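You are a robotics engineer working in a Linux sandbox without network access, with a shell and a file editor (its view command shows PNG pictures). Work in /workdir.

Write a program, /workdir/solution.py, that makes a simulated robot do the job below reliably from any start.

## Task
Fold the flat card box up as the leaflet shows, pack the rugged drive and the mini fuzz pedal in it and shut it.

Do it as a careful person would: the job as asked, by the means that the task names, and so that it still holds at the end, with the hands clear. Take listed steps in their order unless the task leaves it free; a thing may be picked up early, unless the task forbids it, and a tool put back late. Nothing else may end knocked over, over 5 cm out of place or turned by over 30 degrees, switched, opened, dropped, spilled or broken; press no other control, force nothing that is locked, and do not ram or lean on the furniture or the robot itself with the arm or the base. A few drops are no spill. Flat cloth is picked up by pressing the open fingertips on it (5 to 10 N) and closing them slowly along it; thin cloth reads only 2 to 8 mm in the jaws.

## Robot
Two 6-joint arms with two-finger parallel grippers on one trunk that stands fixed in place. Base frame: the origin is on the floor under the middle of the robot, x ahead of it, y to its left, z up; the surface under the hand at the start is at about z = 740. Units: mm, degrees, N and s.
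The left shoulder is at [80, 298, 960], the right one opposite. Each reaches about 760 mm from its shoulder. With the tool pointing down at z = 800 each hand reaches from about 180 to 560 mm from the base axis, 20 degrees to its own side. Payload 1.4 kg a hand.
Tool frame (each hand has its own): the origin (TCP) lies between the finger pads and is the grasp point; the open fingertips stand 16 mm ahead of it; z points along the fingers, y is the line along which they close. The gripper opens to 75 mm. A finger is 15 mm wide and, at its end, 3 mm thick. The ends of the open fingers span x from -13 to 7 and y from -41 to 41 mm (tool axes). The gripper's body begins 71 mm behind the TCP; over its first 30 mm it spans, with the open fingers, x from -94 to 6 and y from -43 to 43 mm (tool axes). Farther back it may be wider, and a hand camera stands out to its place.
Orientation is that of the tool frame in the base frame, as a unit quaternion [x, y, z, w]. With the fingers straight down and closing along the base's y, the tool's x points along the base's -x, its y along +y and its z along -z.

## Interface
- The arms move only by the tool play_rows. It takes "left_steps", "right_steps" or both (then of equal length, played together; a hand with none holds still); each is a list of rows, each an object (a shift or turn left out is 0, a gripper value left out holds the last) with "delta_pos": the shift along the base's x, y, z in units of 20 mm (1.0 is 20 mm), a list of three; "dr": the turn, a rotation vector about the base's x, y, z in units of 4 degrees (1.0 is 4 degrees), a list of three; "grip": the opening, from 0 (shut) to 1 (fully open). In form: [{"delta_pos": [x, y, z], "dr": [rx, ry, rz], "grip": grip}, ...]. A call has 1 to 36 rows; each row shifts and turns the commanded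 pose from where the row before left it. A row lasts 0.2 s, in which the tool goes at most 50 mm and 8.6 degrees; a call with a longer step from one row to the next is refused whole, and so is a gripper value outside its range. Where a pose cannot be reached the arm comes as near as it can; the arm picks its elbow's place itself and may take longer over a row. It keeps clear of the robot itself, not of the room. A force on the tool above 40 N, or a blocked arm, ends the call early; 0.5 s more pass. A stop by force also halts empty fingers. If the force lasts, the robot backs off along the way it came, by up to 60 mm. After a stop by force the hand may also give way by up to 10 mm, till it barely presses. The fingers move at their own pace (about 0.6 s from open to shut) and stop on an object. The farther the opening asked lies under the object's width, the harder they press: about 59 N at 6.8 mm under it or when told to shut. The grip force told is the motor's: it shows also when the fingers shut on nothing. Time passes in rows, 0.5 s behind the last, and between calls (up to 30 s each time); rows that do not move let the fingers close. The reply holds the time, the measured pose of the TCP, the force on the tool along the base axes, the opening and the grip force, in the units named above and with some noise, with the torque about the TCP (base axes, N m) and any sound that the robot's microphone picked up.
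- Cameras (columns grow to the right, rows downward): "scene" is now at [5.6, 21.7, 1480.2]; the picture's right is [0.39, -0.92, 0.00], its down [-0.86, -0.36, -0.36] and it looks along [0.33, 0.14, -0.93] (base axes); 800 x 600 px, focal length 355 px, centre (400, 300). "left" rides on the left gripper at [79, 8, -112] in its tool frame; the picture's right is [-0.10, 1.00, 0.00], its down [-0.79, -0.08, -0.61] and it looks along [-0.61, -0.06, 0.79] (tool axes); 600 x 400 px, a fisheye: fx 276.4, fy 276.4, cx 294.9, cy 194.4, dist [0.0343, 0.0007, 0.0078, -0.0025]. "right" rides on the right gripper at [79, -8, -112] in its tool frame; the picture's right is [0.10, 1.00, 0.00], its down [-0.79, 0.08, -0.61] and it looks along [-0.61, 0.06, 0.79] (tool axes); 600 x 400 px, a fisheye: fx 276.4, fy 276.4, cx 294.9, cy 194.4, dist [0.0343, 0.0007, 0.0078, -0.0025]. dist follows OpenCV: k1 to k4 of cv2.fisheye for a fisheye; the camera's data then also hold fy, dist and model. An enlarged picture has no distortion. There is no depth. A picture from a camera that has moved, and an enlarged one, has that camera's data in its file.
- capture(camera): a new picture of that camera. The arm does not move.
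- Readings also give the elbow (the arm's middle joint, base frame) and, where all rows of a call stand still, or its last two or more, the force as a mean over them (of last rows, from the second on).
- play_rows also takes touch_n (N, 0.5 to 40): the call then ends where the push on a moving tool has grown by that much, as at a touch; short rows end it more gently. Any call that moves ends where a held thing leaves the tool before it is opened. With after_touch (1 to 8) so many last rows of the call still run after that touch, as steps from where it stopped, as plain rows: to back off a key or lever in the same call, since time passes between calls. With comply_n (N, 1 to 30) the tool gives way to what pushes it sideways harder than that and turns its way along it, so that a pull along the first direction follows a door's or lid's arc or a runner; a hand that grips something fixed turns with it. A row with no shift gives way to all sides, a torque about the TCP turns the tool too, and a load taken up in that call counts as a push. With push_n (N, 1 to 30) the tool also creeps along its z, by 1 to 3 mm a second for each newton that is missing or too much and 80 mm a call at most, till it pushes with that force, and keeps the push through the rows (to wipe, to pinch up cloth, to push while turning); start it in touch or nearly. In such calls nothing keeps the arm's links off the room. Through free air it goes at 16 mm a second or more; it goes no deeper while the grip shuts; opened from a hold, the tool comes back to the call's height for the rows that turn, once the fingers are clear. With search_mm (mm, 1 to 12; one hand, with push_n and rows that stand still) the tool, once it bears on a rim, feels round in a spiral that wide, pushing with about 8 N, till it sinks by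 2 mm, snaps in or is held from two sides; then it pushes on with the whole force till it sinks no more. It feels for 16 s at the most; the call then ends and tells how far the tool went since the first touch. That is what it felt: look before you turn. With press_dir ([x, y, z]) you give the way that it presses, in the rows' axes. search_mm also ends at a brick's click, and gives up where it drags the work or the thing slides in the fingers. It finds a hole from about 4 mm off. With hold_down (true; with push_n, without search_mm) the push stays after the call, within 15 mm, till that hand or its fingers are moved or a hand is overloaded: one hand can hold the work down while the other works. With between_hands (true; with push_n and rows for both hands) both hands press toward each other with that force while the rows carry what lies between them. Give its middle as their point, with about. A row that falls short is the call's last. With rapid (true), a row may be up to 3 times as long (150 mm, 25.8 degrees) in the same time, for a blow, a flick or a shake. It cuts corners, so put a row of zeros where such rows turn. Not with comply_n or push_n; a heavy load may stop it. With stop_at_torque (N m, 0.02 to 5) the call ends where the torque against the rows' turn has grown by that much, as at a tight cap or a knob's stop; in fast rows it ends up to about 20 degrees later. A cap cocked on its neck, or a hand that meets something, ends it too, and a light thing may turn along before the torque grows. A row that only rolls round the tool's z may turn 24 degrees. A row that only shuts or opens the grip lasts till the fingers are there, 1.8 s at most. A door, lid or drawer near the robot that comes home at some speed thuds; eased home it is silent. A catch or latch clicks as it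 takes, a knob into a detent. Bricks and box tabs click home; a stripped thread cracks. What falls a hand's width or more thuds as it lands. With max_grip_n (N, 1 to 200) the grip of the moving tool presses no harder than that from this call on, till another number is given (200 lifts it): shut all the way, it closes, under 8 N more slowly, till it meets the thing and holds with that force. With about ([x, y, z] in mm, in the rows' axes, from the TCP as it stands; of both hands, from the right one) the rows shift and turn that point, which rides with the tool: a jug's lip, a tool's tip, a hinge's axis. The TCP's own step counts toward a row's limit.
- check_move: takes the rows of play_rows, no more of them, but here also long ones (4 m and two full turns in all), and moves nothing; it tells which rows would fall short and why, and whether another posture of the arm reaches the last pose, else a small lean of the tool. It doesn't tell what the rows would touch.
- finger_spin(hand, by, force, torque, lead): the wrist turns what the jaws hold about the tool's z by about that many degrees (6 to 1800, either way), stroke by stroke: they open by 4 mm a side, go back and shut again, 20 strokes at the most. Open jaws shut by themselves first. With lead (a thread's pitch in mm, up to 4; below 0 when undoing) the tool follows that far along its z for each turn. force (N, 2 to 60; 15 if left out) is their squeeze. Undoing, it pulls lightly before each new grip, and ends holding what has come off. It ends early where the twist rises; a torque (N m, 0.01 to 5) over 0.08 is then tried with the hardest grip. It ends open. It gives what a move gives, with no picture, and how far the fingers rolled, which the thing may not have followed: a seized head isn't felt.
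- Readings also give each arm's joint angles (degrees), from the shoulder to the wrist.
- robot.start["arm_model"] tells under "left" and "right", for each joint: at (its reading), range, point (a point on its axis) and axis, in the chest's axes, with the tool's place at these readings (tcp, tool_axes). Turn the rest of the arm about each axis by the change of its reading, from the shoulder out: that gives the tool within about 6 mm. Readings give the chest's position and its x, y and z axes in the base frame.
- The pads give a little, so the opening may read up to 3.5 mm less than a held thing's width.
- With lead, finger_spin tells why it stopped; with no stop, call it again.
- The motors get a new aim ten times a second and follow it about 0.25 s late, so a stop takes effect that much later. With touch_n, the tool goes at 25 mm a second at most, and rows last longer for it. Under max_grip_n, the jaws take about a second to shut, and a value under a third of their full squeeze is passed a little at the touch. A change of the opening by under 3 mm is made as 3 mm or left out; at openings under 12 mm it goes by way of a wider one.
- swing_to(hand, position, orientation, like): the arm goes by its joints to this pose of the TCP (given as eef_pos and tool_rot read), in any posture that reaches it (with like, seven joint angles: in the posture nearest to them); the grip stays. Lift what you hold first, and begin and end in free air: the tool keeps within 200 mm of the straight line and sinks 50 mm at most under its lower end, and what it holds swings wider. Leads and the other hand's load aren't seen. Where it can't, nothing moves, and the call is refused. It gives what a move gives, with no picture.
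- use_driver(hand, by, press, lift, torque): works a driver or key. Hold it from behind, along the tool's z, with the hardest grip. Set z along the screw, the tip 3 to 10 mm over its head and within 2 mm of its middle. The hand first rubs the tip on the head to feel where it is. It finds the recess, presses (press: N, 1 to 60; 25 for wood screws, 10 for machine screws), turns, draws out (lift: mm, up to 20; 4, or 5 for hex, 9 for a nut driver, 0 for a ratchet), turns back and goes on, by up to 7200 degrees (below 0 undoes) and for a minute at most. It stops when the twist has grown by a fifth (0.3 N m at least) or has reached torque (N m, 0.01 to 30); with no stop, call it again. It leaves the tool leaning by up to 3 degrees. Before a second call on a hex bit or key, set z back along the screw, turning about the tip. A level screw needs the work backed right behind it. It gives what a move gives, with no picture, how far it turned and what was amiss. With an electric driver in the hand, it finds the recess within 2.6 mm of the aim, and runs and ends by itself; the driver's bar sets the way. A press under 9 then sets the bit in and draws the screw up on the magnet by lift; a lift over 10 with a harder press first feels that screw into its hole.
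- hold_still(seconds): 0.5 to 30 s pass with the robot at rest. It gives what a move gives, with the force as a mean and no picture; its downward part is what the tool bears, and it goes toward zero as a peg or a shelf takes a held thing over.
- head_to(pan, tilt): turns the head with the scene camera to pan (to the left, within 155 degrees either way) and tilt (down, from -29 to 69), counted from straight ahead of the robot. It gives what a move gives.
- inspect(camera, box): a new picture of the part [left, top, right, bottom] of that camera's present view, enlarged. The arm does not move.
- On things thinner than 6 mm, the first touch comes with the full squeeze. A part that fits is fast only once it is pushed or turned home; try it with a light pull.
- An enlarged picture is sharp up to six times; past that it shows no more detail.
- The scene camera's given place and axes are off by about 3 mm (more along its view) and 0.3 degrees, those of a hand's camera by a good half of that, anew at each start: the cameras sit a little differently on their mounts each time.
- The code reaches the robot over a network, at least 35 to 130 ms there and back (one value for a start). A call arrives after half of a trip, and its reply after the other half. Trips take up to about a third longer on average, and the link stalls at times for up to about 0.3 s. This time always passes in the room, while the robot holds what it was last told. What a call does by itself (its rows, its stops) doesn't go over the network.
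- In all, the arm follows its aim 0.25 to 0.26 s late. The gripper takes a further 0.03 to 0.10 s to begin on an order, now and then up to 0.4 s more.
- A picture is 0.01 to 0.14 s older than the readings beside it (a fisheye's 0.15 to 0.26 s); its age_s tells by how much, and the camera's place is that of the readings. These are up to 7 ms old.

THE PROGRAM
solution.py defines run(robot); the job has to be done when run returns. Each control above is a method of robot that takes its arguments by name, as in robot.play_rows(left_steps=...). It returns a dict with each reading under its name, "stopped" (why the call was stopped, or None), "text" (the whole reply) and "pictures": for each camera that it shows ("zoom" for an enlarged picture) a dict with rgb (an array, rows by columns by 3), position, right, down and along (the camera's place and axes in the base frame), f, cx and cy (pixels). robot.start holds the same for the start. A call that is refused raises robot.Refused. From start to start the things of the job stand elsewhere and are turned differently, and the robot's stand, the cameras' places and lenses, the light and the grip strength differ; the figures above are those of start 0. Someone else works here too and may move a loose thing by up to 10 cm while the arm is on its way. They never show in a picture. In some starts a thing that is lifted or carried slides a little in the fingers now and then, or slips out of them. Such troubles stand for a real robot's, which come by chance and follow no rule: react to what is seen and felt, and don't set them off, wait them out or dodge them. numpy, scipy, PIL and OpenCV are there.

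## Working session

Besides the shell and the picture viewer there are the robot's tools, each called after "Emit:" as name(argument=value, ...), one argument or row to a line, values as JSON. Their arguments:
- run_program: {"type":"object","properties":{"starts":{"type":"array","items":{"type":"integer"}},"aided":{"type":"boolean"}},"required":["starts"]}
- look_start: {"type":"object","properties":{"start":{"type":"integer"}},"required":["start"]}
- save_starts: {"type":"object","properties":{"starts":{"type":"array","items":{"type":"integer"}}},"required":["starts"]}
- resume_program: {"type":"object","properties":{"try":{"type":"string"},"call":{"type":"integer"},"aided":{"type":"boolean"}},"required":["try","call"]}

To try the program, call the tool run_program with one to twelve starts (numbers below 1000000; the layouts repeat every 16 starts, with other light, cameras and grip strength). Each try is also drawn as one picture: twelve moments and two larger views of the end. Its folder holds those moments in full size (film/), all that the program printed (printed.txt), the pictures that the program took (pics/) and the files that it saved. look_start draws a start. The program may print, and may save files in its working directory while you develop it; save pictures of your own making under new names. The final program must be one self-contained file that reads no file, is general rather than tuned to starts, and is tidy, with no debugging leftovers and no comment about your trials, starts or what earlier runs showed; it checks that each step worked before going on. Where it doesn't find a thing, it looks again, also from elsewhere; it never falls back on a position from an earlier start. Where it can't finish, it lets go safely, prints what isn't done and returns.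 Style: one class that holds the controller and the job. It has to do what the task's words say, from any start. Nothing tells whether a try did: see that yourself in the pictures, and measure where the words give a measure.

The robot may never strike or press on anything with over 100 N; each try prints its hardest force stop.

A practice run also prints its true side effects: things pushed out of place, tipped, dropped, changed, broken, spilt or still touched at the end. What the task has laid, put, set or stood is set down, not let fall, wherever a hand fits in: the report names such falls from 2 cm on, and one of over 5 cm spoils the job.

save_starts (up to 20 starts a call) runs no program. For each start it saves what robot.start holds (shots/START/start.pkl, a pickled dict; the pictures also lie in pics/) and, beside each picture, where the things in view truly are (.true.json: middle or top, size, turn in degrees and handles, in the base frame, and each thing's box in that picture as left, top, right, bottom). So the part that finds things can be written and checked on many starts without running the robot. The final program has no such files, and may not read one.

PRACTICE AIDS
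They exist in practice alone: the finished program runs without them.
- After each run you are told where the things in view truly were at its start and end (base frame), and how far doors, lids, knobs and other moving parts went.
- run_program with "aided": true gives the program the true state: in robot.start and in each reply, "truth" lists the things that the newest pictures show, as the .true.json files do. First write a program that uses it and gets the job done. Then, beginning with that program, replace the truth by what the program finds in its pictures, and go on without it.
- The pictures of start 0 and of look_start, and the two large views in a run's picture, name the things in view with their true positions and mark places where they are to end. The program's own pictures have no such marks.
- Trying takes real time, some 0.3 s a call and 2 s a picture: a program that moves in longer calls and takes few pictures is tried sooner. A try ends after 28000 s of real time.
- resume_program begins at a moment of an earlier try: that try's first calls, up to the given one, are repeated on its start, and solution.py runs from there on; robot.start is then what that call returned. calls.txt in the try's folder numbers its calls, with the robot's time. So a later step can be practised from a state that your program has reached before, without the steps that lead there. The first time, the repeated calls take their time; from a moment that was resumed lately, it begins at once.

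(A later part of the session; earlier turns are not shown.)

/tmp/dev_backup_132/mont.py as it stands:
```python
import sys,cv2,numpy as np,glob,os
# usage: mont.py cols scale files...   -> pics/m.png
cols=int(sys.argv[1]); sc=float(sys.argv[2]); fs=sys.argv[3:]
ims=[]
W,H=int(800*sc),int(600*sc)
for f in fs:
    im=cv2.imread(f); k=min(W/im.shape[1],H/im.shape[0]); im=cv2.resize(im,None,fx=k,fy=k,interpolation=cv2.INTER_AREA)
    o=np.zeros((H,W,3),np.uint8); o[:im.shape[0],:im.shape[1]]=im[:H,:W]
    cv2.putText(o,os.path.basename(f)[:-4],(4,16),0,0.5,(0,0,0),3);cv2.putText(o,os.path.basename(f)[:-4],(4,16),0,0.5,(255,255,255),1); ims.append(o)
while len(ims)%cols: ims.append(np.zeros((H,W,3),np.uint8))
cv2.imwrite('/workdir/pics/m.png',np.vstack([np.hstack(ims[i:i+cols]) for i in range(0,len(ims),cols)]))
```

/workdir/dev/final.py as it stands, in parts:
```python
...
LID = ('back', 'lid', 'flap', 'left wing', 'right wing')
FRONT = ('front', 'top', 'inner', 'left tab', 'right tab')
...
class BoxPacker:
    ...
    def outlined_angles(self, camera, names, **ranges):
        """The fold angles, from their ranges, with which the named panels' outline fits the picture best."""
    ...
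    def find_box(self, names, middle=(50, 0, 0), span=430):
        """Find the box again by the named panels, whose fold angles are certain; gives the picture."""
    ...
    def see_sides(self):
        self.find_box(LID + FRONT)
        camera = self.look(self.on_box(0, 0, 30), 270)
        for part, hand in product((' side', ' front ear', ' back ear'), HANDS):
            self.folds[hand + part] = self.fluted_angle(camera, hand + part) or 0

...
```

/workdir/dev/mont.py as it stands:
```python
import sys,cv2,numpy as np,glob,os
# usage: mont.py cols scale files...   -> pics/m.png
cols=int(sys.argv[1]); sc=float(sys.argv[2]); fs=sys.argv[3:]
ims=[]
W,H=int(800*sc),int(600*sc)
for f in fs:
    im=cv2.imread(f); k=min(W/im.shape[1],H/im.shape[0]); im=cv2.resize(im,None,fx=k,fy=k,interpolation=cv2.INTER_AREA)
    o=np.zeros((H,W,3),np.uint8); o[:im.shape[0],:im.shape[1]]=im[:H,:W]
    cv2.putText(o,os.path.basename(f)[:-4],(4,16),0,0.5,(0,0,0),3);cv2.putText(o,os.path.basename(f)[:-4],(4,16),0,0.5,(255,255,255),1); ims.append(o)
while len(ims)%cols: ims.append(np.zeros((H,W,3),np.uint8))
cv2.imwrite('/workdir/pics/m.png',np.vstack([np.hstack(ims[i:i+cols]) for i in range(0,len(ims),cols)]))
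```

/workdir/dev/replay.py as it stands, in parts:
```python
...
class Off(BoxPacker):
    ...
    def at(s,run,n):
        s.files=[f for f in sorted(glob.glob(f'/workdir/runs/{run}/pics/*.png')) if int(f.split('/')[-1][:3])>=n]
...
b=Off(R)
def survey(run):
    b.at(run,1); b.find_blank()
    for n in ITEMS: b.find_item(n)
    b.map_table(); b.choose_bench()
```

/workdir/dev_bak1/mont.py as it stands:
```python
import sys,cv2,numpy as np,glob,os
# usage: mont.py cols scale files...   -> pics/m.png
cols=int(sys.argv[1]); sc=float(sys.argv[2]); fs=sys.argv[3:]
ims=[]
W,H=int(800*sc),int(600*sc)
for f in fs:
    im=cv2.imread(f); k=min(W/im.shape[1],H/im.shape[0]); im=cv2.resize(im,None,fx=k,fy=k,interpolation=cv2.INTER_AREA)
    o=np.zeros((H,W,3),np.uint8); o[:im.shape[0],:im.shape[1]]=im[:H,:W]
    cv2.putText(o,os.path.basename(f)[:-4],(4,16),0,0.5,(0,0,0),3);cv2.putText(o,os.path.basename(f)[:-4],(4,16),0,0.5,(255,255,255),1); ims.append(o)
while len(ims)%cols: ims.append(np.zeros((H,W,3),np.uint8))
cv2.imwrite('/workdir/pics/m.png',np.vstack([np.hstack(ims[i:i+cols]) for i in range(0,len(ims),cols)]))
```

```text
truly, at the end (base frame, mm): flat card box middle [372.0, 78.0, 741.0], turned -83.0 degrees; rugged drive middle [369.0, 107.0, 752.0], turned -83.0 degrees; flat card box inside top [373.0, 78.0, 743.0], turned -83.0 degrees; cleaner bottle cap middle [241.0, -420.0, 748.0], turned 90.0 degrees; folded teal t-shirt middle [365.0, 457.0, 771.0], turned -89.0 degrees; duster middle [386.0, -344.0, 756.0], its own corners [[372.0, -228.0, 742.0], [313.0, -317.0, 741.0], [302.0, -437.0, 741.0], [453.0, -351.0, 741.0]], 29% lying open; folded teal t-shirt middle [373.0, 462.0, 750.0], turned -91.0 degrees; head cleaner bottle middle [495.0, -435.0, 780.0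], turned -90.0 degrees; flat card box left side middle [360.0, 168.0, 763.0], turned to 90.0 degrees (shut 90.0, open 0.0); flat card box left lid wing middle [366.0, 164.0, 766.0], turned to 91.3 degrees (shut 90.0, open 0.0); swab tube middle [500.0, -315.0, 780.0], turned -90.0 degrees; flat card box left front ear middle [301.0, 134.0, 763.0], turned to 89.5 degrees (shut 90.0, open 0.0); dust brush middle [500.0, -255.0, 776.0], turned -90.0 degrees; caddy middle [364.0, -600.0, 766.0], turned -90.0 degrees; flat card box left back ear middle [426.0, 152.0, 763.0], turned to 89.5 degrees (shut 90.0, open 0.0); flat card box wall top middle [308.0, 70.0, 785.0], turned to 87.2 degrees (shut 90.0, open 0.0)
truly, parts that move: flat card box left front ear turns from 90 (shut) to 0 (open) degrees: -0 at the start, -72.8 to 144 on the way, 89.5 at the end; flat card box left side turns from 90 (shut) to 0 (open) degrees: 0 at the start, 0 to 159 on the way, 90 at the end; flat card box front wall turns from 90 (shut) to 0 (open) degrees: -0 at the start, -0.3 to 90.7 on the way, 89.3 at the end; flat card box wall top turns from 90 (shut) to 0 (open) degrees: -0 at the start, -0 to 98.6 on the way, 87.2 at the end; flat card box inner wall turns from 90 (shut) to 0 (open) degrees: -0 at the start, -0 to 111.1 on the way, 91.9 at the end; flat card box left back ear turns from 90 (shut) to 0 (open) degrees: 0 at the start, -72.8 to 164.3 on the way, 89.5 at the end; flat card box back wall turns from 90 (shut) to 0 (open) degrees: -0 at the start, -1.6 to 90.8 on the way, 87.2 at the end; flat card box right front ear turns from 90 (shut) to 0 (open) degrees: -0 at the start, -76.2 to 143.1 on the way, 89.5 at the end
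The box is folded, packed and shut.

start 1018: the program ran to its end; ended at 1266 s after 672 calls; force stops 0; side effects: none; picture: runs/136_start1018/film.png
truly, at the start (base frame, mm): flat card box middle [507.0, 239.0, 741.0], turned -146.0 degrees; rugged drive middle [594.0, -88.0, 749.0], turned -5.0 degrees; flat card box inside top [508.0, 237.0, 743.0], turned -146.0 degrees; mini fuzz pedal middle [470.0, -59.0, 756.0], turned -80.0 degrees; cleaner bottle cap middle [391.0, -320.0, 748.0], turned 90.0 degrees; flat card box right front ear middle [363.0, 250.0, 741.0], turned to -0.0 degrees (shut 90.0, open 0.0); flat card box right side middle [413.0, 175.0, 741.0], turned to 0.0 degrees (shut 90.0, open 0.0); flat card box right back ear middle [463.0, 103.0, 741.0], turned to 0.0 degrees (shut 90.0, open 0.0); flat card box front wall middle [458.0, 312.0, 741.0], turned to -0.0 degrees (shut 90.0, open 0.0); flat card box wall top middle [444.0, 333.0, 741.0], turned to 0.0 degrees (shut 90.0, open 0.0); caddy middle [514.0, -500.0, 766.0], turned -90.0 degrees; flat card box inner wall middle [430.0, 353.0, 741.0], turned to 0.0 degrees (shut 90.0, open 0.0); duster middle [536.0, -244.0, 756.0], its own corners [[522.0, -128.0, 742.0], [463.0, -217.0, 741.0], [452.0, -337.0, 741.0], [603.0, -251.0, 741.0]], 29% lying open; flat card box back wall middle [557.0, 166.0, 741.0], turned to 0.0 degrees (shut 90.0, open 0.0); flat card box right lid wing middle [519.0, 37.0, 741.0], turned to 0.0 degrees (shut 90.0, open 0.0); cracked roller middle [475.0, -700.0, 747.0], turned -90.0 degrees
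truly, at the end (base frame, mm): flat card box middle [395.0, 77.0, 741.0], turned -85.0 degrees; rugged drive middle [403.0, 109.0, 752.0], turned 94.0 degrees; flat card box inside top [397.0, 77.0, 743.0], turned -85.0 degrees; cleaner bottle cap middle [391.0, -320.0, 748.0], turned 90.0 degrees; flat card box left side middle [388.0, 168.0, 763.0], turned to 89.7 degrees (shut 90.0, open 0.0); flat card box left lid wing middle [393.0, 162.0, 768.0], turned to 98.5 degrees (shut 90.0, open 0.0); flat card box wall top middle [332.0, 72.0, 785.0], turned to 87.4 degrees (shut 90.0, open 0.0); folded teal t-shirt middle [515.0, 557.0, 771.0], turned -89.0 degrees; flat card box lid flap middle [340.0, 72.0, 767.0], turned to 86.5 degrees (shut 90.0, open 0.0); flat card box front wall middle [329.0, 71.0, 763.0], turned to 89.3 degrees (shut 90.0, open 0.0); flat card box inner wall middle [336.0, 72.0, 764.0], turned to 91.7 degrees (shut 90.0, open 0.0); duster middle [536.0, -244.0, 755.0], its own corners [[522.0, -128.0, 742.0], [463.0, -217.0, 741.0], [452.0, -337.0, 741.0], [603.0, -250.0, 741.0]], 29% lying open; flat card box lid middle [403.0, 78.0, 784.0], turned to 93.0 degrees (shut 90.0, open 0.0); folded teal t-shirt middle [523.0, 562.0, 750.0], turned -91.0 degrees; caddy middle [514.0, -500.0, 766.0], turned -90.0 degrees; flat card box back wall middle [463.0, 83.0, 763.0], turned to 87.2 degrees (shut 90.0, open 0.0)
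truly, parts that move: flat card box right front ear turns from 90 (shut) to 0 (open) degrees: -0 at the start, -39.9 to 140.7 on the way, 89.5 at the end; flat card box right side turns from 90 (shut) to 0 (open) degrees: 0 at the start, -0.1 to 149.6 on the way, 89.6 at the end; flat card box right back ear turns from 90 (shut) to 0 (open) degrees: 0 at the start, -39.8 to 162.7 on the way, 89.6 at the end; flat card box front wall turns from 90 (shut) to 0 (open) degrees: -0 at the start, -2.9 to 91.6 on the way, 89.3 at the end; flat card box wall top turns from 90 (shut) to 0 (open) degrees: 0 at the start, 0 to 98.7 on the way, 87.4 at the end; flat card box inner wall turns from 90 (shut) to 0 (open) degrees: 0 at the start, 0 to 109.3 on the way, 91.7 at the end; flat card box back wall turns from 90 (shut) to 0 (open) degrees: 0 at the start, 0 to 90.8 on the way, 87.2 at the end; flat card box right lid wing turns from 90 (shut) to 0 (open) degrees: 0 at the start, 0 to 172 on the way, 101.8 at the end
The box is folded, packed and shut.

start 1019: the program ran to its end; ended at 1106 s after 601 calls; force stops 0; side effects: none; picture: runs/136_start1019/film.png
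truly, at the start (base frame, mm): flat card box middle [370.0, 47.0, 741.0], turned -76.0 degrees; rugged drive middle [413.0, -160.0, 749.0], turned -11.0 degrees; flat card box inside top [371.0, 47.0, 743.0], turned -76.0 degrees; mini fuzz pedal middle [298.0, -165.0, 756.0], turned 147.0 degrees; duster middle [386.0, -344.0, 756.0], its own corners [[372.0, -228.0, 742.0], [313.0, -317.0, 741.0], [302.0, -437.0, 741.0], [453.0, -351.0, 741.0]], 29% lying open; dust brush middle [500.0, -255.0, 776.0], turned -90.0 degrees; flat card box right front ear middle [309.0, -84.0, 741.0], turned to -0.0 degrees (shut 90.0, open 0.0); swab tube middle [500.0, -315.0, 780.0], turned -90.0 degrees; flat card box right side middle [397.0, -63.0, 741.0], turned to 0.0 degrees (shut 90.0, open 0.0); flat card box front wall middle [284.0, 26.0, 741.0], turned to -0.0 degrees (shut 90.0, open 0.0); flat card box wall top middle [260.0, 20.0, 741.0], turned to -0.0 degrees (shut 90.0, open 0.0); flat card box inner wall middle [236.0, 14.0, 741.0], turned to 0.0 degrees (shut 90.0, open 0.0); flat card box left front ear middle [255.0, 135.0, 741.0], turned to -0.0 degrees (shut 90.0, open 0.0); flat card box left side middle [343.0, 157.0, 741.0], turned to 0.0 degrees (shut 90.0, open 0.0); flat card box right back ear middle [482.0, -42.0, 741.0], turned to 0.0 degrees (shut 90.0, open 0.0); cleaner bottle cap middle [241.0, -420.0, 748.0], turned 90.0 degrees
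truly, at the end (base frame, mm): flat card box middle [385.0, 74.0, 741.0], turned -86.0 degrees; rugged drive middle [392.0, 108.0, 752.0], turned -86.0 degrees; flat card box inside top [387.0, 74.0, 743.0], turned -86.0 degrees; cleaner bottle cap middle [241.0, -420.0, 748.0], turned 90.0 degrees; folded teal t-shirt middle [365.0, 457.0, 771.0], turned -89.0 degrees; duster middle [386.0, -344.0, 756.0], its own corners [[372.0, -228.0, 742.0], [313.0, -317.0, 741.0], [302.0, -437.0, 741.0], [453.0, -351.0, 741.0]], 29% lying open; folded teal t-shirt middle [373.0, 462.0, 750.0], turned -91.0 degrees; head cleaner bottle middle [495.0, -435.0, 780.0], turned -90.0 degrees; swab tube middle [500.0, -315.0, 780.0], turned -90.0 degrees; flat card box left side middle [378.0, 165.0, 763.0], turned to 89.9 degrees (shut 90.0, open 0.0); flat card box left lid wing middle [383.0, 160.0, 765.0], turned to 91.7 degrees (shut 90.0, open 0.0); flat card box left front ear middle [317.0, 133.0, 763.0], turned to 89.5 degrees (shut 90.0, open 0.0); dust brush middle [500.0, -255.0, 776.0], turned -90.0 degrees; caddy middle [364.0, -600.0, 766.0], turned -90.0 degrees; flat card box left back ear middle [443.0, 145.0, 763.0], turned to 90.0 degrees (shut 90.0, open 0.0); flat card box wall top middle [322.0, 69.0, 785.0], turned to 88.8 degrees (shut 90.0, open 0.0)
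truly, parts that move: flat card box right front ear turns from 90 (shut) to 0 (open) degrees: -0 at the start, -52.5 to 138.8 on the way, 89.5 at the end; flat card box right side turns from 90 (shut) to 0 (open) degrees: 0 at the start, 0 to 152.8 on the way, 89.8 at the end; flat card box front wall turns from 90 (shut) to 0 (open) degrees: -0 at the start, -0.3 to 90.8 on the way, 89.3 at the end; flat card box wall top turns from 90 (shut) to 0 (open) degrees: -0 at the start, -0 to 98.4 on the way, 88.8 at the end; flat card box inner wall turns from 90 (shut) to 0 (open) degrees: 0 at the start, 0 to 110.8 on the way, 90.2 at the end; flat card box left front ear turns from 90 (shut) to 0 (open) degrees: -0 at the start, -72.8 to 143.2 on the way, 89.5 at the end; flat card box left side turns from 90 (shut) to 0 (open) degrees: 0 at the start, 0 to 158.9 on the way, 89.9 at the end; flat card box right back ear turns from 90 (shut) to 0 (open) degrees: 0 at the start, -52.5 to 163.9 on the way, 89.7 at the end
The box is folded, packed and shut.

start 1020: the program ran to its end; ended at 1271 s after 665 calls; force stops 0; side effects: none; picture: runs/136_start1020/film.png
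truly, at the start (base frame, mm): flat card box middle [441.0, 22.0, 741.0], turned -90.0 degrees; rugged drive middle [571.0, -219.0, 749.0], turned 153.0 degrees; flat card box inside top [443.0, 22.0, 743.0], turned -90.0 degrees; mini fuzz pedal middle [374.0, -228.0, 756.0], turned 29.0 degrees; folded teal t-shirt middle [465.0, 407.0, 771.0], turned -89.0 degrees; flat card box right front ear middle [351.0, -91.0, 741.0], turned to -0.0 degrees (shut 90.0, open 0.0); folded teal t-shirt middle [473.0, 412.0, 750.0], turned -91.0 degrees; flat card box right side middle [441.0, -91.0, 741.0], turned to 0.0 degrees (shut 90.0, open 0.0); duster middle [486.0, -394.0, 756.0], its own corners [[472.0, -278.0, 742.0], [413.0, -367.0, 741.0], [402.0, -487.0, 741.0], [553.0, -401.0, 741.0]], 29% lying open; flat card box right back ear middle [529.0, -91.0, 741.0], turned to 0.0 degrees (shut 90.0, open 0.0); flat card box wall top middle [328.0, 22.0, 741.0], turned to -0.0 degrees (shut 90.0, open 0.0); flat card box front wall middle [353.0, 22.0, 741.0], turned to -0.0 degrees (shut 90.0, open 0.0); flat card box inner wall middle [303.0, 22.0, 741.0], turned to -0.0 degrees (shut 90.0, open 0.0); cleaner bottle cap middle [341.0, -470.0, 748.0], turned 90.0 degrees; dust brush middle [600.0, -305.0, 776.0], turned -90.0 degrees; flat card box left front ear middle [350.0, 135.0, 741.0], turned to -0.0 degrees (shut 90.0, open 0.0)
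truly, at the end (base frame, mm): flat card box middle [387.0, 75.0, 741.0], turned -88.0 degrees; rugged drive middle [394.0, 105.0, 752.0], turned 91.0 degrees; flat card box inside top [388.0, 75.0, 743.0], turned -88.0 degrees; mini fuzz pedal middle [392.0, 35.0, 759.0], turned 91.0 degrees; cleaner bottle cap middle [341.0, -470.0, 748.0], turned 90.0 degrees; folded teal t-shirt middle [465.0, 407.0, 771.0], turned -89.0 degrees; folded teal t-shirt middle [473.0, 412.0, 750.0], turned -91.0 degrees; duster middle [486.0, -394.0, 756.0], its own corners [[472.0, -278.0, 742.0], [413.0, -367.0, 741.0], [402.0, -487.0, 741.0], [553.0, -401.0, 741.0]], 29% lying open; flat card box left front ear middle [321.0, 138.0, 763.0], turned to 89.5 degrees (shut 90.0, open 0.0); flat card box left side middle [384.0, 167.0, 763.0], turned to 90.3 degrees (shut 90.0, open 0.0); flat card box left lid wing middle [388.0, 161.0, 768.0], turned to 94.5 degrees (shut 90.0, open 0.0); flat card box wall top middle [323.0, 73.0, 784.0], turned to 91.8 degrees (shut 90.0, open 0.0); flat card box front wall middle [320.0, 73.0, 763.0], turned to 89.3 degrees (shut 90.0, open 0.0); flat card box lid flap middle [331.0, 74.0, 766.0], turned to 86.1 degrees (shut 90.0, open 0.0); flat card box inner wall middle [327.0, 73.0, 763.0], turned to 87.3 degrees (shut 90.0, open 0.0); flat card box lid middle [394.0, 76.0, 784.0], turned to 93.4 degrees (shut 90.0, open 0.0)
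truly, parts that move: flat card box right front ear turns from 90 (shut) to 0 (open) degrees: -0 at the start, -73.7 to 134.7 on the way, 89.5 at the end; flat card box right side turns from 90 (shut) to 0 (open) degrees: 0 at the start, 0 to 159.2 on the way, 90.4 at the end; flat card box right back ear turns from 90 (shut) to 0 (open) degrees: 0 at the start, -73.6 to 167.3 on the way, 89.9 at the end; flat card box wall top turns from 90 (shut) to 0 (open) degrees: -0 at the start, -0.6 to 98.9 on the way, 91.8 at the end; flat card box front wall turns from 90 (shut) to 0 (open) degrees: -0 at the start, -0 to 92 on the way, 89.3 at the end; flat card box inner wall turns from 90 (shut) to 0 (open) degrees: -0 at the start, -1.2 to 110.9 on the way, 87.3 at the end; flat card box left front ear turns from 90 (shut) to 0 (open) degrees: -0 at the start, -70.5 to 141.5 on the way, 89.5 at the end; flat card box left side turns from 90 (shut) to 0 (open) degrees: 0 at the start, 0 to 158.3 on the way, 90.3 at the end
The box is folded, packed and shut.

start 1021: the program ran to its end; ended at 1096 s after 550 calls; force stops 0; side effects: none; picture: runs/136_start1021/film.png
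truly, at the start (base frame, mm): flat card box middle [332.0, 72.0, 741.0], turned -71.0 degrees; rugged drive middle [481.0, -154.0, 749.0], turned -56.0 degrees; flat card box inside top [333.0, 72.0, 743.0], turned -71.0 degrees; mini fuzz pedal middle [343.0, -172.0, 756.0], turned 107.0 degrees; flat card box front wall middle [248.0, 43.0, 741.0], turned to -0.0 degrees (shut 90.0, open 0.0); flat card box back wall middle [415.0, 100.0, 741.0], turned to -0.0 degrees (shut 90.0, open 0.0); flat card box left side middle [296.0, 179.0, 741.0], turned to 0.0 degrees (shut 90.0, open 0.0); flat card box wall top middle [225.0, 35.0, 741.0], turned to -0.0 degrees (shut 90.0, open 0.0); duster middle [386.0, -344.0, 756.0], its own corners [[372.0, -228.0, 742.0], [313.0, -317.0, 741.0], [302.0, -437.0, 741.0], [453.0, -351.0, 741.0]], 29% lying open; dust brush middle [500.0, -255.0, 776.0], turned -90.0 degrees; flat card box right side middle [368.0, -36.0, 741.0], turned to 0.0 degrees (shut 90.0, open 0.0); flat card box left front ear middle [210.0, 150.0, 741.0], turned to -0.0 degrees (shut 90.0, open 0.0); flat card box inner wall middle [202.0, 27.0, 741.0], turned to -0.0 degrees (shut 90.0, open 0.0); flat card box left back ear middle [379.0, 207.0, 741.0], turned to 0.0 degrees (shut 90.0, open 0.0); swab tube middle [500.0, -315.0, 780.0], turned -90.0 degrees; flat card box right front ear middle [283.0, -64.0, 741.0], turned to 0.0 degrees (shut 90.0, open 0.0)
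truly, at the end (base frame, mm): flat card box middle [371.0, 82.0, 741.0], turned -82.0 degrees; rugged drive middle [371.0, 111.0, 752.0], turned -83.0 degrees; flat card box inside top [372.0, 83.0, 743.0], turned -82.0 degrees; cleaner bottle cap middle [241.0, -420.0, 748.0], turned 90.0 degrees; folded teal t-shirt middle [365.0, 457.0, 771.0], turned -89.0 degrees; duster middle [386.0, -344.0, 756.0], its own corners [[372.0, -228.0, 742.0], [313.0, -317.0, 741.0], [302.0, -437.0, 741.0], [453.0, -351.0, 741.0]], 29% lying open; folded teal t-shirt middle [373.0, 462.0, 750.0], turned -91.0 degrees; flat card box left side middle [358.0, 173.0, 763.0], turned to 89.9 degrees (shut 90.0, open 0.0); flat card box left lid wing middle [364.0, 167.0, 765.0], turned to 98.9 degrees (shut 90.0, open 0.0); flat card box left front ear middle [299.0, 137.0, 763.0], turned to 89.5 degrees (shut 90.0, open 0.0); head cleaner bottle middle [495.0, -435.0, 780.0], turned -90.0 degrees; swab tube middle [500.0, -315.0, 780.0], turned -90.0 degrees; dust brush middle [500.0, -255.0, 776.0], turned -90.0 degrees; flat card box left back ear middle [424.0, 158.0, 763.0], turned to 89.4 degrees (shut 90.0, open 0.0); caddy middle [364.0, -600.0, 766.0], turned -90.0 degrees; flat card box wall top middle [308.0, 73.0, 785.0], turned to 89.2 degrees (shut 90.0, open 0.0)
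truly, parts that move: flat card box front wall turns from 90 (shut) to 0 (open) degrees: -0 at the start, -0.2 to 90.9 on the way, 89.3 at the end; flat card box back wall turns from 90 (shut) to 0 (open) degrees: -0 at the start, -0.3 to 90.8 on the way, 87.3 at the end; flat card box left side turns from 90 (shut) to 0 (open) degrees: 0 at the start, 0 to 157.9 on the way, 89.9 at the end; flat card box wall top turns from 90 (shut) to 0 (open) degrees: -0 at the start, -0 to 98.6 on the way, 89.2 at the end; flat card box right side turns from 90 (shut) to 0 (open) degrees: 0 at the start, 0 to 157.9 on the way, 89.9 at the end; flat card box left front ear turns from 90 (shut) to 0 (open) degrees: -0 at the start, -69.3 to 143.9 on the way, 89.5 at the end; flat card box inner wall turns from 90 (shut) to 0 (open) degrees: -0 at the start, -0 to 109.9 on the way, 89.8 at the end; flat card box left back ear turns from 90 (shut) to 0 (open) degrees: 0 at the start, -69.3 to 164.3 on the way, 89.4 at the end
The box is folded, packed and shut.

start 1022: the program ran to its end; ended at 1104 s after 558 calls; force stops 0; side effects: none; picture: runs/136_start1022/film.png
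truly, at the start (base frame, mm): flat card box middle [351.0, 148.0, 741.0], turned -104.0 degrees; rugged drive middle [499.0, -144.0, 749.0], turned -76.0 degrees; flat card box inside top [352.0, 147.0, 743.0], turned -104.0 degrees; mini fuzz pedal middle [295.0, -167.0, 756.0], turned -84.0 degrees; flat card box left side middle [378.0, 258.0, 741.0], turned to 0.0 degrees (shut 90.0, open 0.0); flat card box left front ear middle [290.0, 279.0, 741.0], turned to -0.0 degrees (shut 90.0, open 0.0); flat card box front wall middle [265.0, 169.0, 741.0], turned to -0.0 degrees (shut 90.0, open 0.0); flat card box wall top middle [241.0, 175.0, 741.0], turned to -0.0 degrees (shut 90.0, open 0.0); caddy middle [364.0, -600.0, 766.0], turned -90.0 degrees; cleaner bottle cap middle [241.0, -420.0, 748.0], turned 90.0 degrees; flat card box inner wall middle [217.0, 180.0, 741.0], turned to 0.0 degrees (shut 90.0, open 0.0); head cleaner bottle middle [495.0, -435.0, 780.0], turned -90.0 degrees; flat card box left back ear middle [463.0, 236.0, 741.0], turned to 0.0 degrees (shut 90.0, open 0.0); flat card box back wall middle [437.0, 127.0, 741.0], turned to -0.0 degrees (shut 90.0, open 0.0); duster middle [386.0, -344.0, 756.0], its own corners [[372.0, -228.0, 742.0], [313.0, -317.0, 741.0], [302.0, -437.0, 741.0], [454.0, -350.0, 741.0]], 29% lying open; flat card box right side middle [324.0, 38.0, 741.0], turned to 0.0 degrees (shut 90.0, open 0.0)
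truly, at the end (base frame, mm): flat card box middle [369.0, 85.0, 741.0], turned -80.0 degrees; rugged drive middle [371.0, 114.0, 752.0], turned -81.0 degrees; flat card box inside top [371.0, 85.0, 743.0], turned -80.0 degrees; cleaner bottle cap middle [241.0, -420.0, 748.0], turned 90.0 degrees; folded teal t-shirt middle [364.0, 457.0, 771.0], turned -89.0 degrees; duster middle [386.0, -344.0, 756.0], its own corners [[372.0, -228.0, 742.0], [313.0, -317.0, 741.0], [302.0, -437.0, 741.0], [454.0, -350.0, 741.0]], 29% lying open; folded teal t-shirt middle [373.0, 462.0, 750.0], turned -91.0 degrees; flat card box left side middle [353.0, 175.0, 763.0], turned to 89.8 degrees (shut 90.0, open 0.0); flat card box left lid wing middle [360.0, 169.0, 765.0], turned to 100.3 degrees (shut 90.0, open 0.0); head cleaner bottle middle [495.0, -435.0, 780.0], turned -90.0 degrees; swab tube middle [500.0, -315.0, 780.0], turned -90.0 degrees; flat card box left front ear middle [296.0, 138.0, 763.0], turned to 89.5 degrees (shut 90.0, open 0.0); dust brush middle [500.0, -255.0, 776.0], turned -90.0 degrees; flat card box left back ear middle [420.0, 162.0, 763.0], turned to 89.4 degrees (shut 90.0, open 0.0); caddy middle [364.0, -600.0, 766.0], turned -90.0 degrees; flat card box wall top middle [307.0, 74.0, 785.0], turned to 89.4 degrees (shut 90.0, open 0.0)
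truly, parts that move: flat card box left side turns from 90 (shut) to 0 (open) degrees: 0 at the start, 0 to 158.3 on the way, 89.8 at the end; flat card box left front ear turns from 90 (shut) to 0 (open) degrees: -0 at the start, -70.5 to 144.6 on the way, 89.5 at the end; flat card box front wall turns from 90 (shut) to 0 (open) degrees: -0 at the start, -0.3 to 90.8 on the way, 89.3 at the end; flat card box wall top turns from 90 (shut) to 0 (open) degrees: -0 at the start, -0 to 98.3 on the way, 89.4 at the end; flat card box inner wall turns from 90 (shut) to 0 (open) degrees: 0 at the start, 0 to 111.3 on the way, 89.6 at the end; flat card box left back ear turns from 90 (shut) to 0 (open) degrees: 0 at the start, -70.4 to 163 on the way, 89.4 at the end; flat card box back wall turns from 90 (shut) to 0 (open) degrees: -0 at the start, -0.3 to 90.8 on the way, 87.3 at the end; flat card box right side turns from 90 (shut) to 0 (open) degrees: 0 at the start, -0.1 to 158.5 on the way, 89.8 at the end
The box is folded, packed and shut.

start 1023: the program ran to its end; ended at 1132 s after 616 calls; force stops 0; side effects: none; picture: runs/136_start1023/film.png
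truly, at the start (base frame, mm): flat card box middle [380.0, 167.0, 741.0], turned -73.0 degrees; rugged drive middle [559.0, -45.0, 749.0], turned -125.0 degrees; flat card box inside top [382.0, 167.0, 743.0], turned -73.0 degrees; mini fuzz pedal middle [368.0, -75.0, 756.0], turned -23.0 degrees; flat card box left front ear middle [261.0, 249.0, 741.0], turned to -0.0 degrees (shut 90.0, open 0.0); flat card box left side middle [348.0, 275.0, 741.0], turned to 0.0 degrees (shut 90.0, open 0.0); caddy middle [414.0, -500.0, 766.0], turned -90.0 degrees; flat card box front wall middle [296.0, 142.0, 741.0], turned to -0.0 degrees (shut 90.0, open 0.0); flat card box wall top middle [272.0, 135.0, 741.0], turned to -0.0 degrees (shut 90.0, open 0.0); flat card box left back ear middle [432.0, 300.0, 741.0], turned to 0.0 degrees (shut 90.0, open 0.0); flat card box inner wall middle [248.0, 128.0, 741.0], turned to -0.0 degrees (shut 90.0, open 0.0); cleaner bottle cap middle [291.0, -320.0, 748.0], turned 90.0 degrees; flat card box back wall middle [465.0, 192.0, 741.0], turned to -0.0 degrees (shut 90.0, open 0.0); head cleaner bottle middle [545.0, -335.0, 780.0], turned -90.0 degrees; flat card box right front ear middle [326.0, 33.0, 741.0], turned to 0.0 degrees (shut 90.0, open 0.0); flat card box right side middle [413.0, 59.0, 741.0], turned to 0.0 degrees (shut 90.0, open 0.0)
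truly, at the end (base frame, mm): flat card box middle [386.0, 80.0, 741.0], turned -87.0 degrees; rugged drive middle [388.0, 110.0, 752.0], turned -87.0 degrees; flat card box inside top [387.0, 80.0, 743.0], turned -87.0 degrees; cleaner bottle cap middle [291.0, -320.0, 748.0], turned 90.0 degrees; duster middle [436.0, -244.0, 756.0], its own corners [[422.0, -128.0, 742.0], [363.0, -217.0, 741.0], [352.0, -337.0, 741.0], [504.0, -250.0, 741.0]], 29% lying open; folded teal t-shirt middle [414.0, 557.0, 771.0], turned -89.0 degrees; flat card box left side middle [380.0, 171.0, 763.0], turned to 90.0 degrees (shut 90.0, open 0.0); flat card box left lid wing middle [385.0, 164.0, 768.0], turned to 99.5 degrees (shut 90.0, open 0.0); caddy middle [414.0, -500.0, 766.0], turned -90.0 degrees; folded teal t-shirt middle [423.0, 562.0, 750.0], turned -91.0 degrees; flat card box wall top middle [322.0, 76.0, 785.0], turned to 86.3 degrees (shut 90.0, open 0.0); head cleaner bottle middle [545.0, -335.0, 780.0], turned -90.0 degrees; flat card box left back ear middle [445.0, 150.0, 763.0], turned to 89.5 degrees (shut 90.0, open 0.0); flat card box front wall middle [319.0, 76.0, 763.0], turned to 89.3 degrees (shut 90.0, open 0.0); flat card box lid flap middle [331.0, 76.0, 766.0], turned to 86.1 degrees (shut 90.0, open 0.0); flat card box inner wall middle [326.0, 76.0, 764.0], turned to 92.7 degrees (shut 90.0, open 0.0)
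truly, parts that move: flat card box left front ear turns from 90 (shut) to 0 (open) degrees: -0 at the start, -71.9 to 143.6 on the way, 89.6 at the end; flat card box left side turns from 90 (shut) to 0 (open) degrees: 0 at the start, 0 to 158.7 on the way, 90 at the end; flat card box front wall turns from 90 (shut) to 0 (open) degrees: -0 at the start, -0.2 to 90.8 on the way, 89.3 at the end; flat card box wall top turns from 90 (shut) to 0 (open) degrees: -0 at the start, -0 to 98.5 on the way, 86.3 at the end; flat card box left back ear turns from 90 (shut) to 0 (open) degrees: 0 at the start, -71.9 to 162.1 on the way, 89.5 at the end; flat card box inner wall turns from 90 (shut) to 0 (open) degrees: -0 at the start, -0 to 110.9 on the way, 92.7 at the end; flat card box back wall turns from 90 (shut) to 0 (open) degrees: -0 at the start, -0.1 to 90.8 on the way, 87.2 at the end; flat card box right front ear turns from 90 (shut) to 0 (open) degrees: 0 at the start, -72.5 to 139.3 on the way, 89.5 at the end
The box is folded, packed and shut.
```

```bash
cd /workdir; sed -n '/def inner_wall/,/def take_tray/p' dev/d_job.py; ls runs/136_start1015/pics | tr '\n' ' '; cat dev/replay.py; sed -n 290,293p runs/136_start1015/calls.txt
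```

```text
    def inner_wall(self, angles, run=44.3):
        """A point on the inner wall's outer face, run mm from its crease, and the direction into it."""
        ways = np.array([[-cosd(angle), 0, sind(angle)] for angle in np.cumsum(angles)])
        normal = np.cross([0, 1, 0], ways[2])
        return [-66.6, 50, 1.5] + [43.2, 6.6, run] @ ways - 1.5 * normal, normal

    def raise_front(self, start=None):
        """Lift the front panels by their edge and crease the wall's top.

        With a start angle there is room for the finger beside the edge; else it slides up to it on the table."""
        def lift(front, depth, force=1.0, off=0):
            edge = self.inner_wall((front, min(front / 2, 6) * force, min(front / 2, 5) * force))[0]
            inward = [-66.6, 50, 1.5] - edge
            inward /= np.linalg.norm(inward)
            way = np.cross(inward, [0, 1, 0])
            tilt = np.interp(front, [0, 50, 90], [8, 20, 14])
            at = edge - depth * ry(-tilt)[:, 2] - [off, 0, 0]
            push = np.interp(front, [0, 10, 30], [-1.5, 3.3, 2.8]) * way + np.interp(front, [12, 55], [5.5, 0]) * inward
            return self.spot(at, ry(-tilt) @ rx(-np.interp(front, [25, 60], [0, 20])) @ lean(0, 0, -90),
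                             np.interp(front, [30, 70], [70, 42]), -1, force * push, way=way)
        self.hold_floor('right', 15, -30, 30, 55)
        if start is None:
            self.travel(left=lift(0, -75, 0, -2))
            self.move(50, 25, True, left=[lift(0, -35, 0, 6), lift(0, -6, 0, 6)])
            self.move(15, left=[dict(lift(0, 0, 0, 5), push=-2 * UP), dict(lift(0, 1), seconds=1)])
        else:
            self.travel(left=lift(start, -55, 0, -20))
            self.move(40, 25, True, left=lift(start, -15, 0, 8))
            self.move(40, 25, True, left=[lift(start, -6, 0, 8), lift(start, 13, 0, 8)])
            self.move(15, left=dict(lift(start + 3, 15), seconds=1))
        for front, depth in ((12, 16), (20, 17), (32, 18), (46, 21), (60, 25), (75, 29), (88, 30)):
            if front > (start or 0) + 3:
                self.follow('left', [lift(front, depth)], most=2)
        self.crease_top()

    def crease_top(self):
        """Bend the top of the upright front wall over, pushing square to it close above the crease."""
        hinge = np.array([-62, 50, 44])

        def bend(angle, force):
            slope = min(angle - 4, 95)
            return self.spot(hinge + ry(angle) @ (24 * UP), ry(-12) @ rx(-20) @ lean(0, 0, -90), 42, -1,
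                             ry(slope) @ [force, 0, 0])
        angle, force = 0, 7
        for _ in range(16):
            point = bend(angle + 16, force)
            self.move(15, left=[point, dict(seconds=0.4)], right=dict(push=point['push'] * [-0.7, -0.7, 0] - 20 * UP))
            x, _, z = self.fingertip('left', -1) - hinge
            self.note('crease', angle, force, x, z)
            if x < -4 or np.hypot(x, z) > 42:
                break
            force = min(force + (1.5 if atand(x, z) < angle + 8 else 0.4), 19)
            angle = atand(x, z)
            if angle > 100:
                break
        if angle < 85:
            raise RuntimeError('the top does not bend')
        self.folds['top'] = 56
        self.move(30, left=[dict(seconds=3), bend(75, 6), bend(55, 0)], right=dict(push=-20 * UP))
        at = self.tip('left')[0]
        self.move(50, left=[dict(at=at + rz(self.box[2]) @ [-35, 0, up]) for up in (5, 50)])

    def lock_front(self):
        """Roll the inner wall over with the far finger, squeeze the double wall and rock it till the tabs click."""
        def roll(angles, tilt, gap, ahead=0.0, down=0.0, off=0, up=0):
            at, normal = self.inner_wall(angles, np.interp(sum(angles), [180, 216], [24, 32]))
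            at += [-np.interp(sum(angles), [130, 200], [3, 0]), 0, up] - off * normal
            return self.spot(at, ry(-tilt) @ rx(-22) @ lean(0, 0, -90), gap, 1, (ahead, 0, -down))

        def rock(tilt, down, gap=0):
            return self.spot((-63.5 + tilt / 4, 50, 14), ry(tilt) @ rx(-22) @ lean(0, 0, -90), gap, push=-down * UP)

        def bear_on(point):
            """Make for a waypoint, trimming the push by how far off it the fingertip stays."""
            for _ in range(4):
                self.move(15, left=[dict(point, push=point['push'] + rz(self.box[2]) @ trim), dict(seconds=0.6)])
                x, y, z = self.in_box(self.tip('left')[0]) - self.in_box(point['at'])
                trim[:] -= [0.12 * np.clip(x - 2, -7, 3), 0.08 * y, 0.25 * np.clip(z + 2, -8, 4)]
                if x > -2.5 and z < 6:
                    return
                if x < -11 or z > 14:
                    break
            raise RuntimeError('the inner wall slipped from under the finger')
        trim, self.clicks = np.zeros(3), 0
        self.hold_floor('right', 22, -34, 30, 55, press=17)
        self.travel(left=roll((51, 54, 10), 15, 0, off=12, up=45))
        self.move(50, 25, True, left=roll((51, 54, 10), 15, 0, off=12))
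        self.move(15, left=[roll((62, 58, 12), 20, 30, 1.2, 1.2), dict(seconds=0.6)])
        for step in (((72, 66, 13), 28, 54, 1.6, 2.8), ((86, 68, 13), 28, 38, 3.5, 3.5), ((90, 78, 15), 18, 37, 3, 7),
                     ((90, 86, 25), 10, 38, 1.5, 9.5), ((90, 86, 40), 5, 38, 0, 10), ((90, 86, 55), 3, 32, 0, 9.5),
                     ((90, 86, 70), 0, 25, 0, 7), ((90, 86, 85), 0, 17, 0, 6)):
            bear_on(roll(*step))
        for back, ahead in (0, 13), (-6, 16), (-10, 18):
            self.move(10, 8, left=[rock(back, 2), dict(seconds=0.8)])
            if self.width('left') < 12:
                self.move(10, 8, squeeze=15, left=[rock(ahead, 5), dict(seconds=2)])
            if self.clicks > 1:
                break
        self.move(30, left=[dict(gap=24), rock(5, 0, 40)])

    def wall_grip(self, angle=0, up=0, gap=0, force=0):
        """The left hand's waypoint on the front wall of the tray, which is tipped back by angle."""
        crease = np.array([66.6, 0, 1.5])
        return self.spot(crease + ry(angle) @ ([-63.3, 30, 14 + up] - crease), ry(angle) @ lean(28, -90, -90), gap,
                         push=-force * UP)

    def straddle_wall(self):
        """Lower the open left jaws over the front wall; an inner wall that has sprung out stops them."""
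        self.travel(left=self.wall_grip(0, 65, 30))
        self.go('left', **self.wall_grip(0, 42, 30), within=2.5)
        self.move(40, left=[self.wall_grip(0, 10, 30), dict(seconds=0.4)])
        return self.in_box(self.tip('left')[0])[2] < 31

    def take_tray(self):
000_left.json 000_left.png 000_right.json 000_right.png 000_scene.json 000_scene.png 003_scene.json 003_scene.png 004_zoom.json 004_zoom.png 005_scene.json 005_scene.png 006_zoom.json 006_zoom.png 007_scene.json 007_scene.png 008_zoom.json 008_zoom.png 009_zoom.json 009_zoom.png 013_left.json 013_left.png 016_left.json 016_left.png 020_left.json 020_left.png 024_left.json 024_left.png 026_zoom.json 026_zoom.png 030_right.json 030_right.png 034_right.json 034_right.png 037_right.json 037_right.png 041_right.json 041_right.png 044_zoom.json 044_zoom.png 045_scene.json 045_scene.png 046_zoom.json 046_zoom.png 047_scene.json 047_scene.png 048_zoom.json 048_zoom.png 049_scene.json 049_scene.png 050_zoom.json 050_zoom.png 073_scene.json 073_scene.png 074_zoom.json 074_zoom.png 075_scene.json 075_scene.png 076_zoom.json 076_zoom.png 077_scene.json 077_scene.png 078_zoom.json 078_zoom.png 093_scene.json 093_scene.png 094_zoom.json 094_zoom.png 095_scene.json 095_scene.png 096_zoom.json 096_zoom.png 097_scene.json 097_scene.png 098_zoom.json 098_zoom.png 101_left.json 101_left.png 105_left.json 105_left.png 108_left.json 108_left.png 112_left.json 112_left.png 115_left.json 115_left.png 119_left.json 119_left.png 121_zoom.json 121_zoom.png 125_right.json 125_right.png 128_right.json 128_right.png 132_right.json 132_right.png 135_right.json 135_right.png 138_right.json 138_right.png 142_right.json 142_right.png 144_zoom.json 144_zoom.png 145_scene.json 145_scene.png 146_zoom.json 146_zoom.png 147_scene.json 147_scene.png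 148_zoom.json 148_zoom.png 149_scene.json 149_scene.png 150_zoom.json 150_zoom.png 166_zoom.json 166_zoom.png 194_zoom.json 194_zoom.png 195_zoom.json 195_zoom.png 196_scene.json 196_scene.png 197_zoom.json 197_zoom.png 198_scene.json 198_scene.png 199_zoom.json 199_zoom.png 200_scene.json 200_scene.png 201_zoom.json 201_zoom.png 215_zoom.json 215_zoom.png 243_zoom.json 243_zoom.png 244_zoom.json 244_zoom.png 245_scene.json 245_scene.png 246_zoom.json 246_zoom.png 247_scene.json 247_scene.png 248_zoom.json 248_zoom.png 249_scene.json 249_scene.png 250_zoom.json 250_zoom.png 271_zoom.json 271_zoom.png 272_zoom.json 272_zoom.png 273_scene.json 273_scene.png 274_zoom.json 274_zoom.png 275_scene.json 275_scene.png 276_zoom.json 276_zoom.png 277_scene.json 277_scene.png 278_zoom.json 278_zoom.png 298_zoom.json 298_zoom.png 299_zoom.json 299_zoom.png 311_zoom.json 311_zoom.png 312_zoom.json 312_zoom.png 324_zoom.json 324_zoom.png 325_zoom.json 325_zoom.png 326_scene.json 326_scene.png 327_zoom.json 327_zoom.png 328_scene.json 328_scene.png 329_zoom.json 329_zoom.png 330_scene.json 330_scene.png 331_zoom.json 331_zoom.png 368_zoom.json 368_zoom.png 385_zoom.json 385_zoom.png 402_zoom.json 402_zoom.png 419_zoom.json 419_zoom.png 436_zoom.json 436_zoom.png 453_zoom.json 453_zoom.png 469_zoom.json 469_zoom.png # offline vision on the pictures of a final-build run
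import glob,pickle,numpy as np,cv2,re,json,sys
from PIL import Image
exec(''.join(open(f).read() for f in sorted(glob.glob('/workdir/dev/[a-e]_*.py'))))
np.set_printoptions(precision=1,suppress=True,linewidth=200)
class R: start=pickle.load(open('/workdir/shots/24/start.pkl','rb'))
class Off(BoxPacker):
    quiet=False
    def note(s,*a):
        if not s.quiet: print('   ',*a)
    def at(s,run,n):
        s.files=[f for f in sorted(glob.glob(f'/workdir/runs/{run}/pics/*.png')) if int(f.split('/')[-1][:3])>=n]
    def call(s,name,**k):
        if name not in('capture','inspect'): return dict(text='')
        f=s.files.pop(0); j=json.load(open(f[:-4]+'.json')); j['rgb']=np.array(Image.open(f).convert('RGB'))
        return dict(pictures={f.split('_')[-1][:-4]:j})
b=Off(R)
def survey(run):
    b.at(run,1); b.find_blank()
    for n in ITEMS: b.find_item(n)
    b.map_table(); b.choose_bench()
290 528.5 s capture
291 529.4 s inspect
292 529.7 s capture
293 530.4 s inspect
```

View /workdir/runs/136_start1015/film.png

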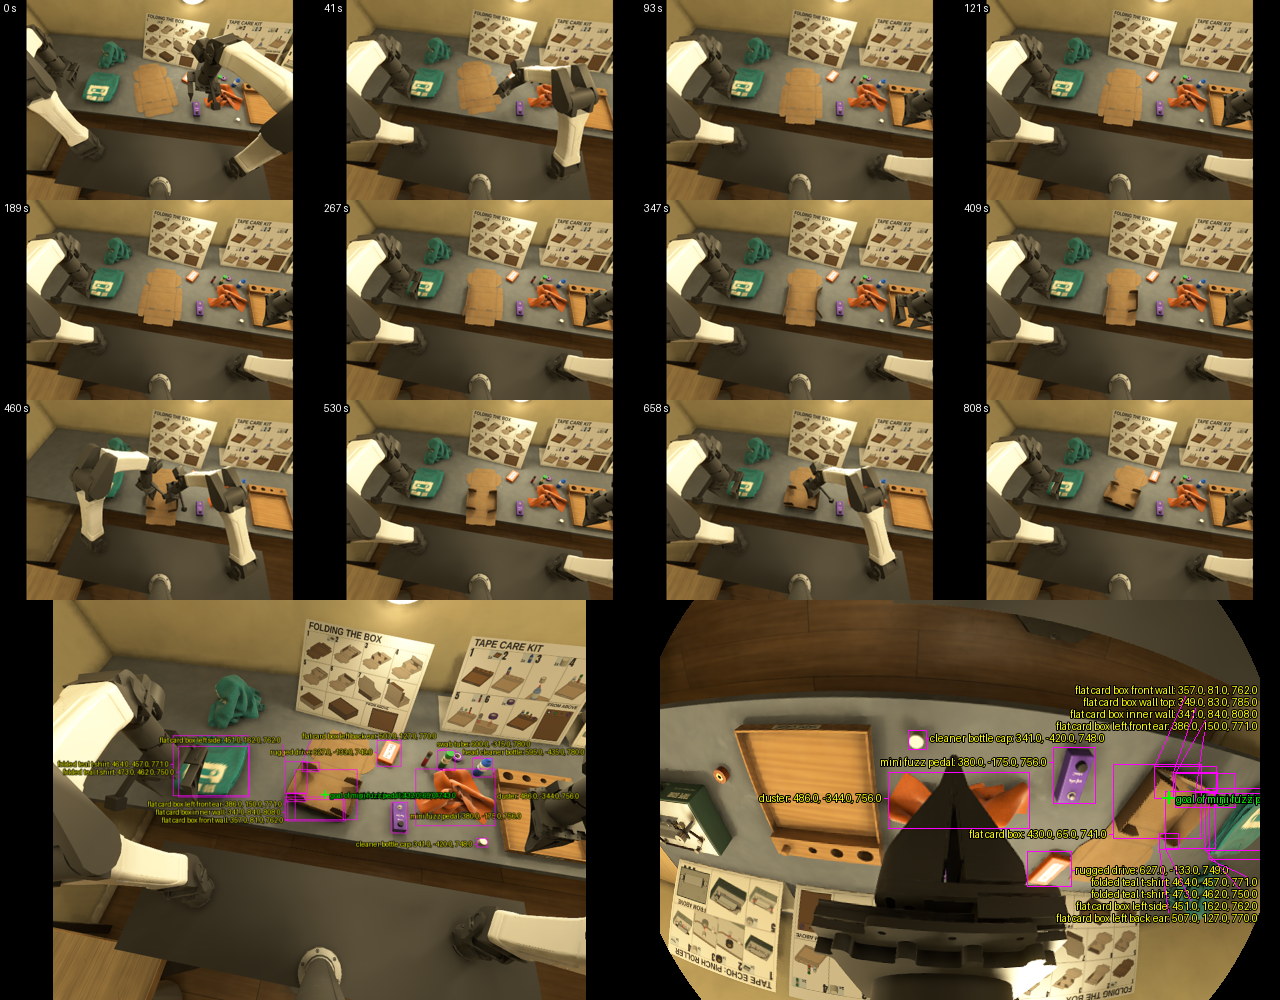

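```bash
cd /workdir && cat > /tmp/r.py <<'E'
exec(open('/workdir/dev/replay.py').read())
run='136_start1015'; b.quiet=True; survey(run); print(b.bench,b.edge)
b.box=b.bench.copy()
for n in (194,243,271,298,311,324):
    b.at(run,n); b.see_sides(); print(n,b.box,{k:int(v) for k,v in b.folds.items() if v})
b.at(run,368); cam=b.find_box(LID); print(b.box,b.outlined_angles(cam, FRONT, front=range(0, 91, 5), top=(0,56)))
E
python3 /tmp/r.py; cd runs/136_start1015/pics; python3 /workdir/dev/mont.py 3 0.6 298_zoom.png 325_zoom.png 368_zoom.png; cd /workdir; grep -hE "CHECK (righting|turning the left)" runs/135*/log.txt | sed -E 's/ (lf|rf|lb|rb)=[-0-9/]+//g; s/box.*//'
```

```text
[398.  72.   0.] 291.0
194 [402.   64.6   3.6] {'left side': 87, 'left front ear': -13, 'left back ear': -13}
243 [401.5  61.6   3.8] {'left side': 87, 'left front ear': -13, 'left back ear': -13, 'right side': 90, 'right front ear': -38, 'right back ear': -39}
271 [403.1  63.    5.6] {'left side': 86, 'left front ear': -13, 'left back ear': -12, 'right side': 83, 'right front ear': 72, 'right back ear': 95}
298 [403.3  62.5   5.5] {'left side': 85, 'left front ear': 86, 'left back ear': 94, 'right side': 83, 'right front ear': 72, 'right back ear': 96}
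311 [403.3  62.3   5.6] {'left side': 87, 'left front ear': 86, 'left back ear': 94, 'right side': 83, 'right front ear': 72, 'right back ear': 96}
324 [403.   62.5   5.6] {'left side': 86, 'left front ear': 86, 'left back ear': 94, 'right side': 92, 'right front ear': 72, 'right back ear': 95}
[404.5  62.1   4.7] {'front': 70, 'top': 0}
331 CHECK turning the left ears in True ls=88/87 rs=-0/83 
343 CHECK righting the left side True ls=92/91 rs=-0/82 
355 CHECK righting the right side True ls=92/91 rs=-0/92 
324 CHECK turning the left ears in True ls=86/86 rs=-0/81 
336 CHECK righting the left side True ls=88/88 rs=-0/81 
348 CHECK righting the right side True ls=88/88 rs=-0/90 
249 CHECK turning the left ears in True ls=90/90 rs=0/80 
261 CHECK righting the right side True ls=90/90 rs=0/91 
266 CHECK turning the left ears in True ls=90/90 rs=0/79 
278 CHECK righting the right side True ls=90/90 rs=0/91 
268 CHECK turning the left ears in True ls=86/86 rs=-0/81 
280 CHECK righting the left side True ls=89/88 rs=-0/80 
292 CHECK righting the right side True ls=89/88 rs=-0/92 
250 CHECK turning the left ears in True ls=89/90 rs=-0/80 
262 CHECK righting the right side True ls=89/90 rs=-0/87 
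255 CHECK turning the left ears in True ls=87/88 rs=-0/82 
267 CHECK righting the right side True ls=87/88 rs=-0/91 
336 CHECK turning the left ears in True ls=89/89 rs=-0/83 
348 CHECK righting the right side True ls=89/89 rs=-0/92 
304 CHECK turning the left ears in True ls=89/87 rs=-0/83 
316 CHECK righting the left side True ls=91/90 rs=-0/83 
328 CHECK righting the right side True ls=91/90 rs=-0/92 
305 CHECK turning the left ears in True ls=90/90 rs=-0/82 
317 CHECK righting the right side True ls=90/90 rs=-0/91 
362 CHECK turning the left ears in True ls=89/88 rs=-0/80 
374 CHECK righting the right side True ls=89/88 rs=-0/91 
342 CHECK turning the left ears in True ls=88/88 rs=81/81 
354 CHECK righting the right side True ls=88/88 rs=81/90 
```

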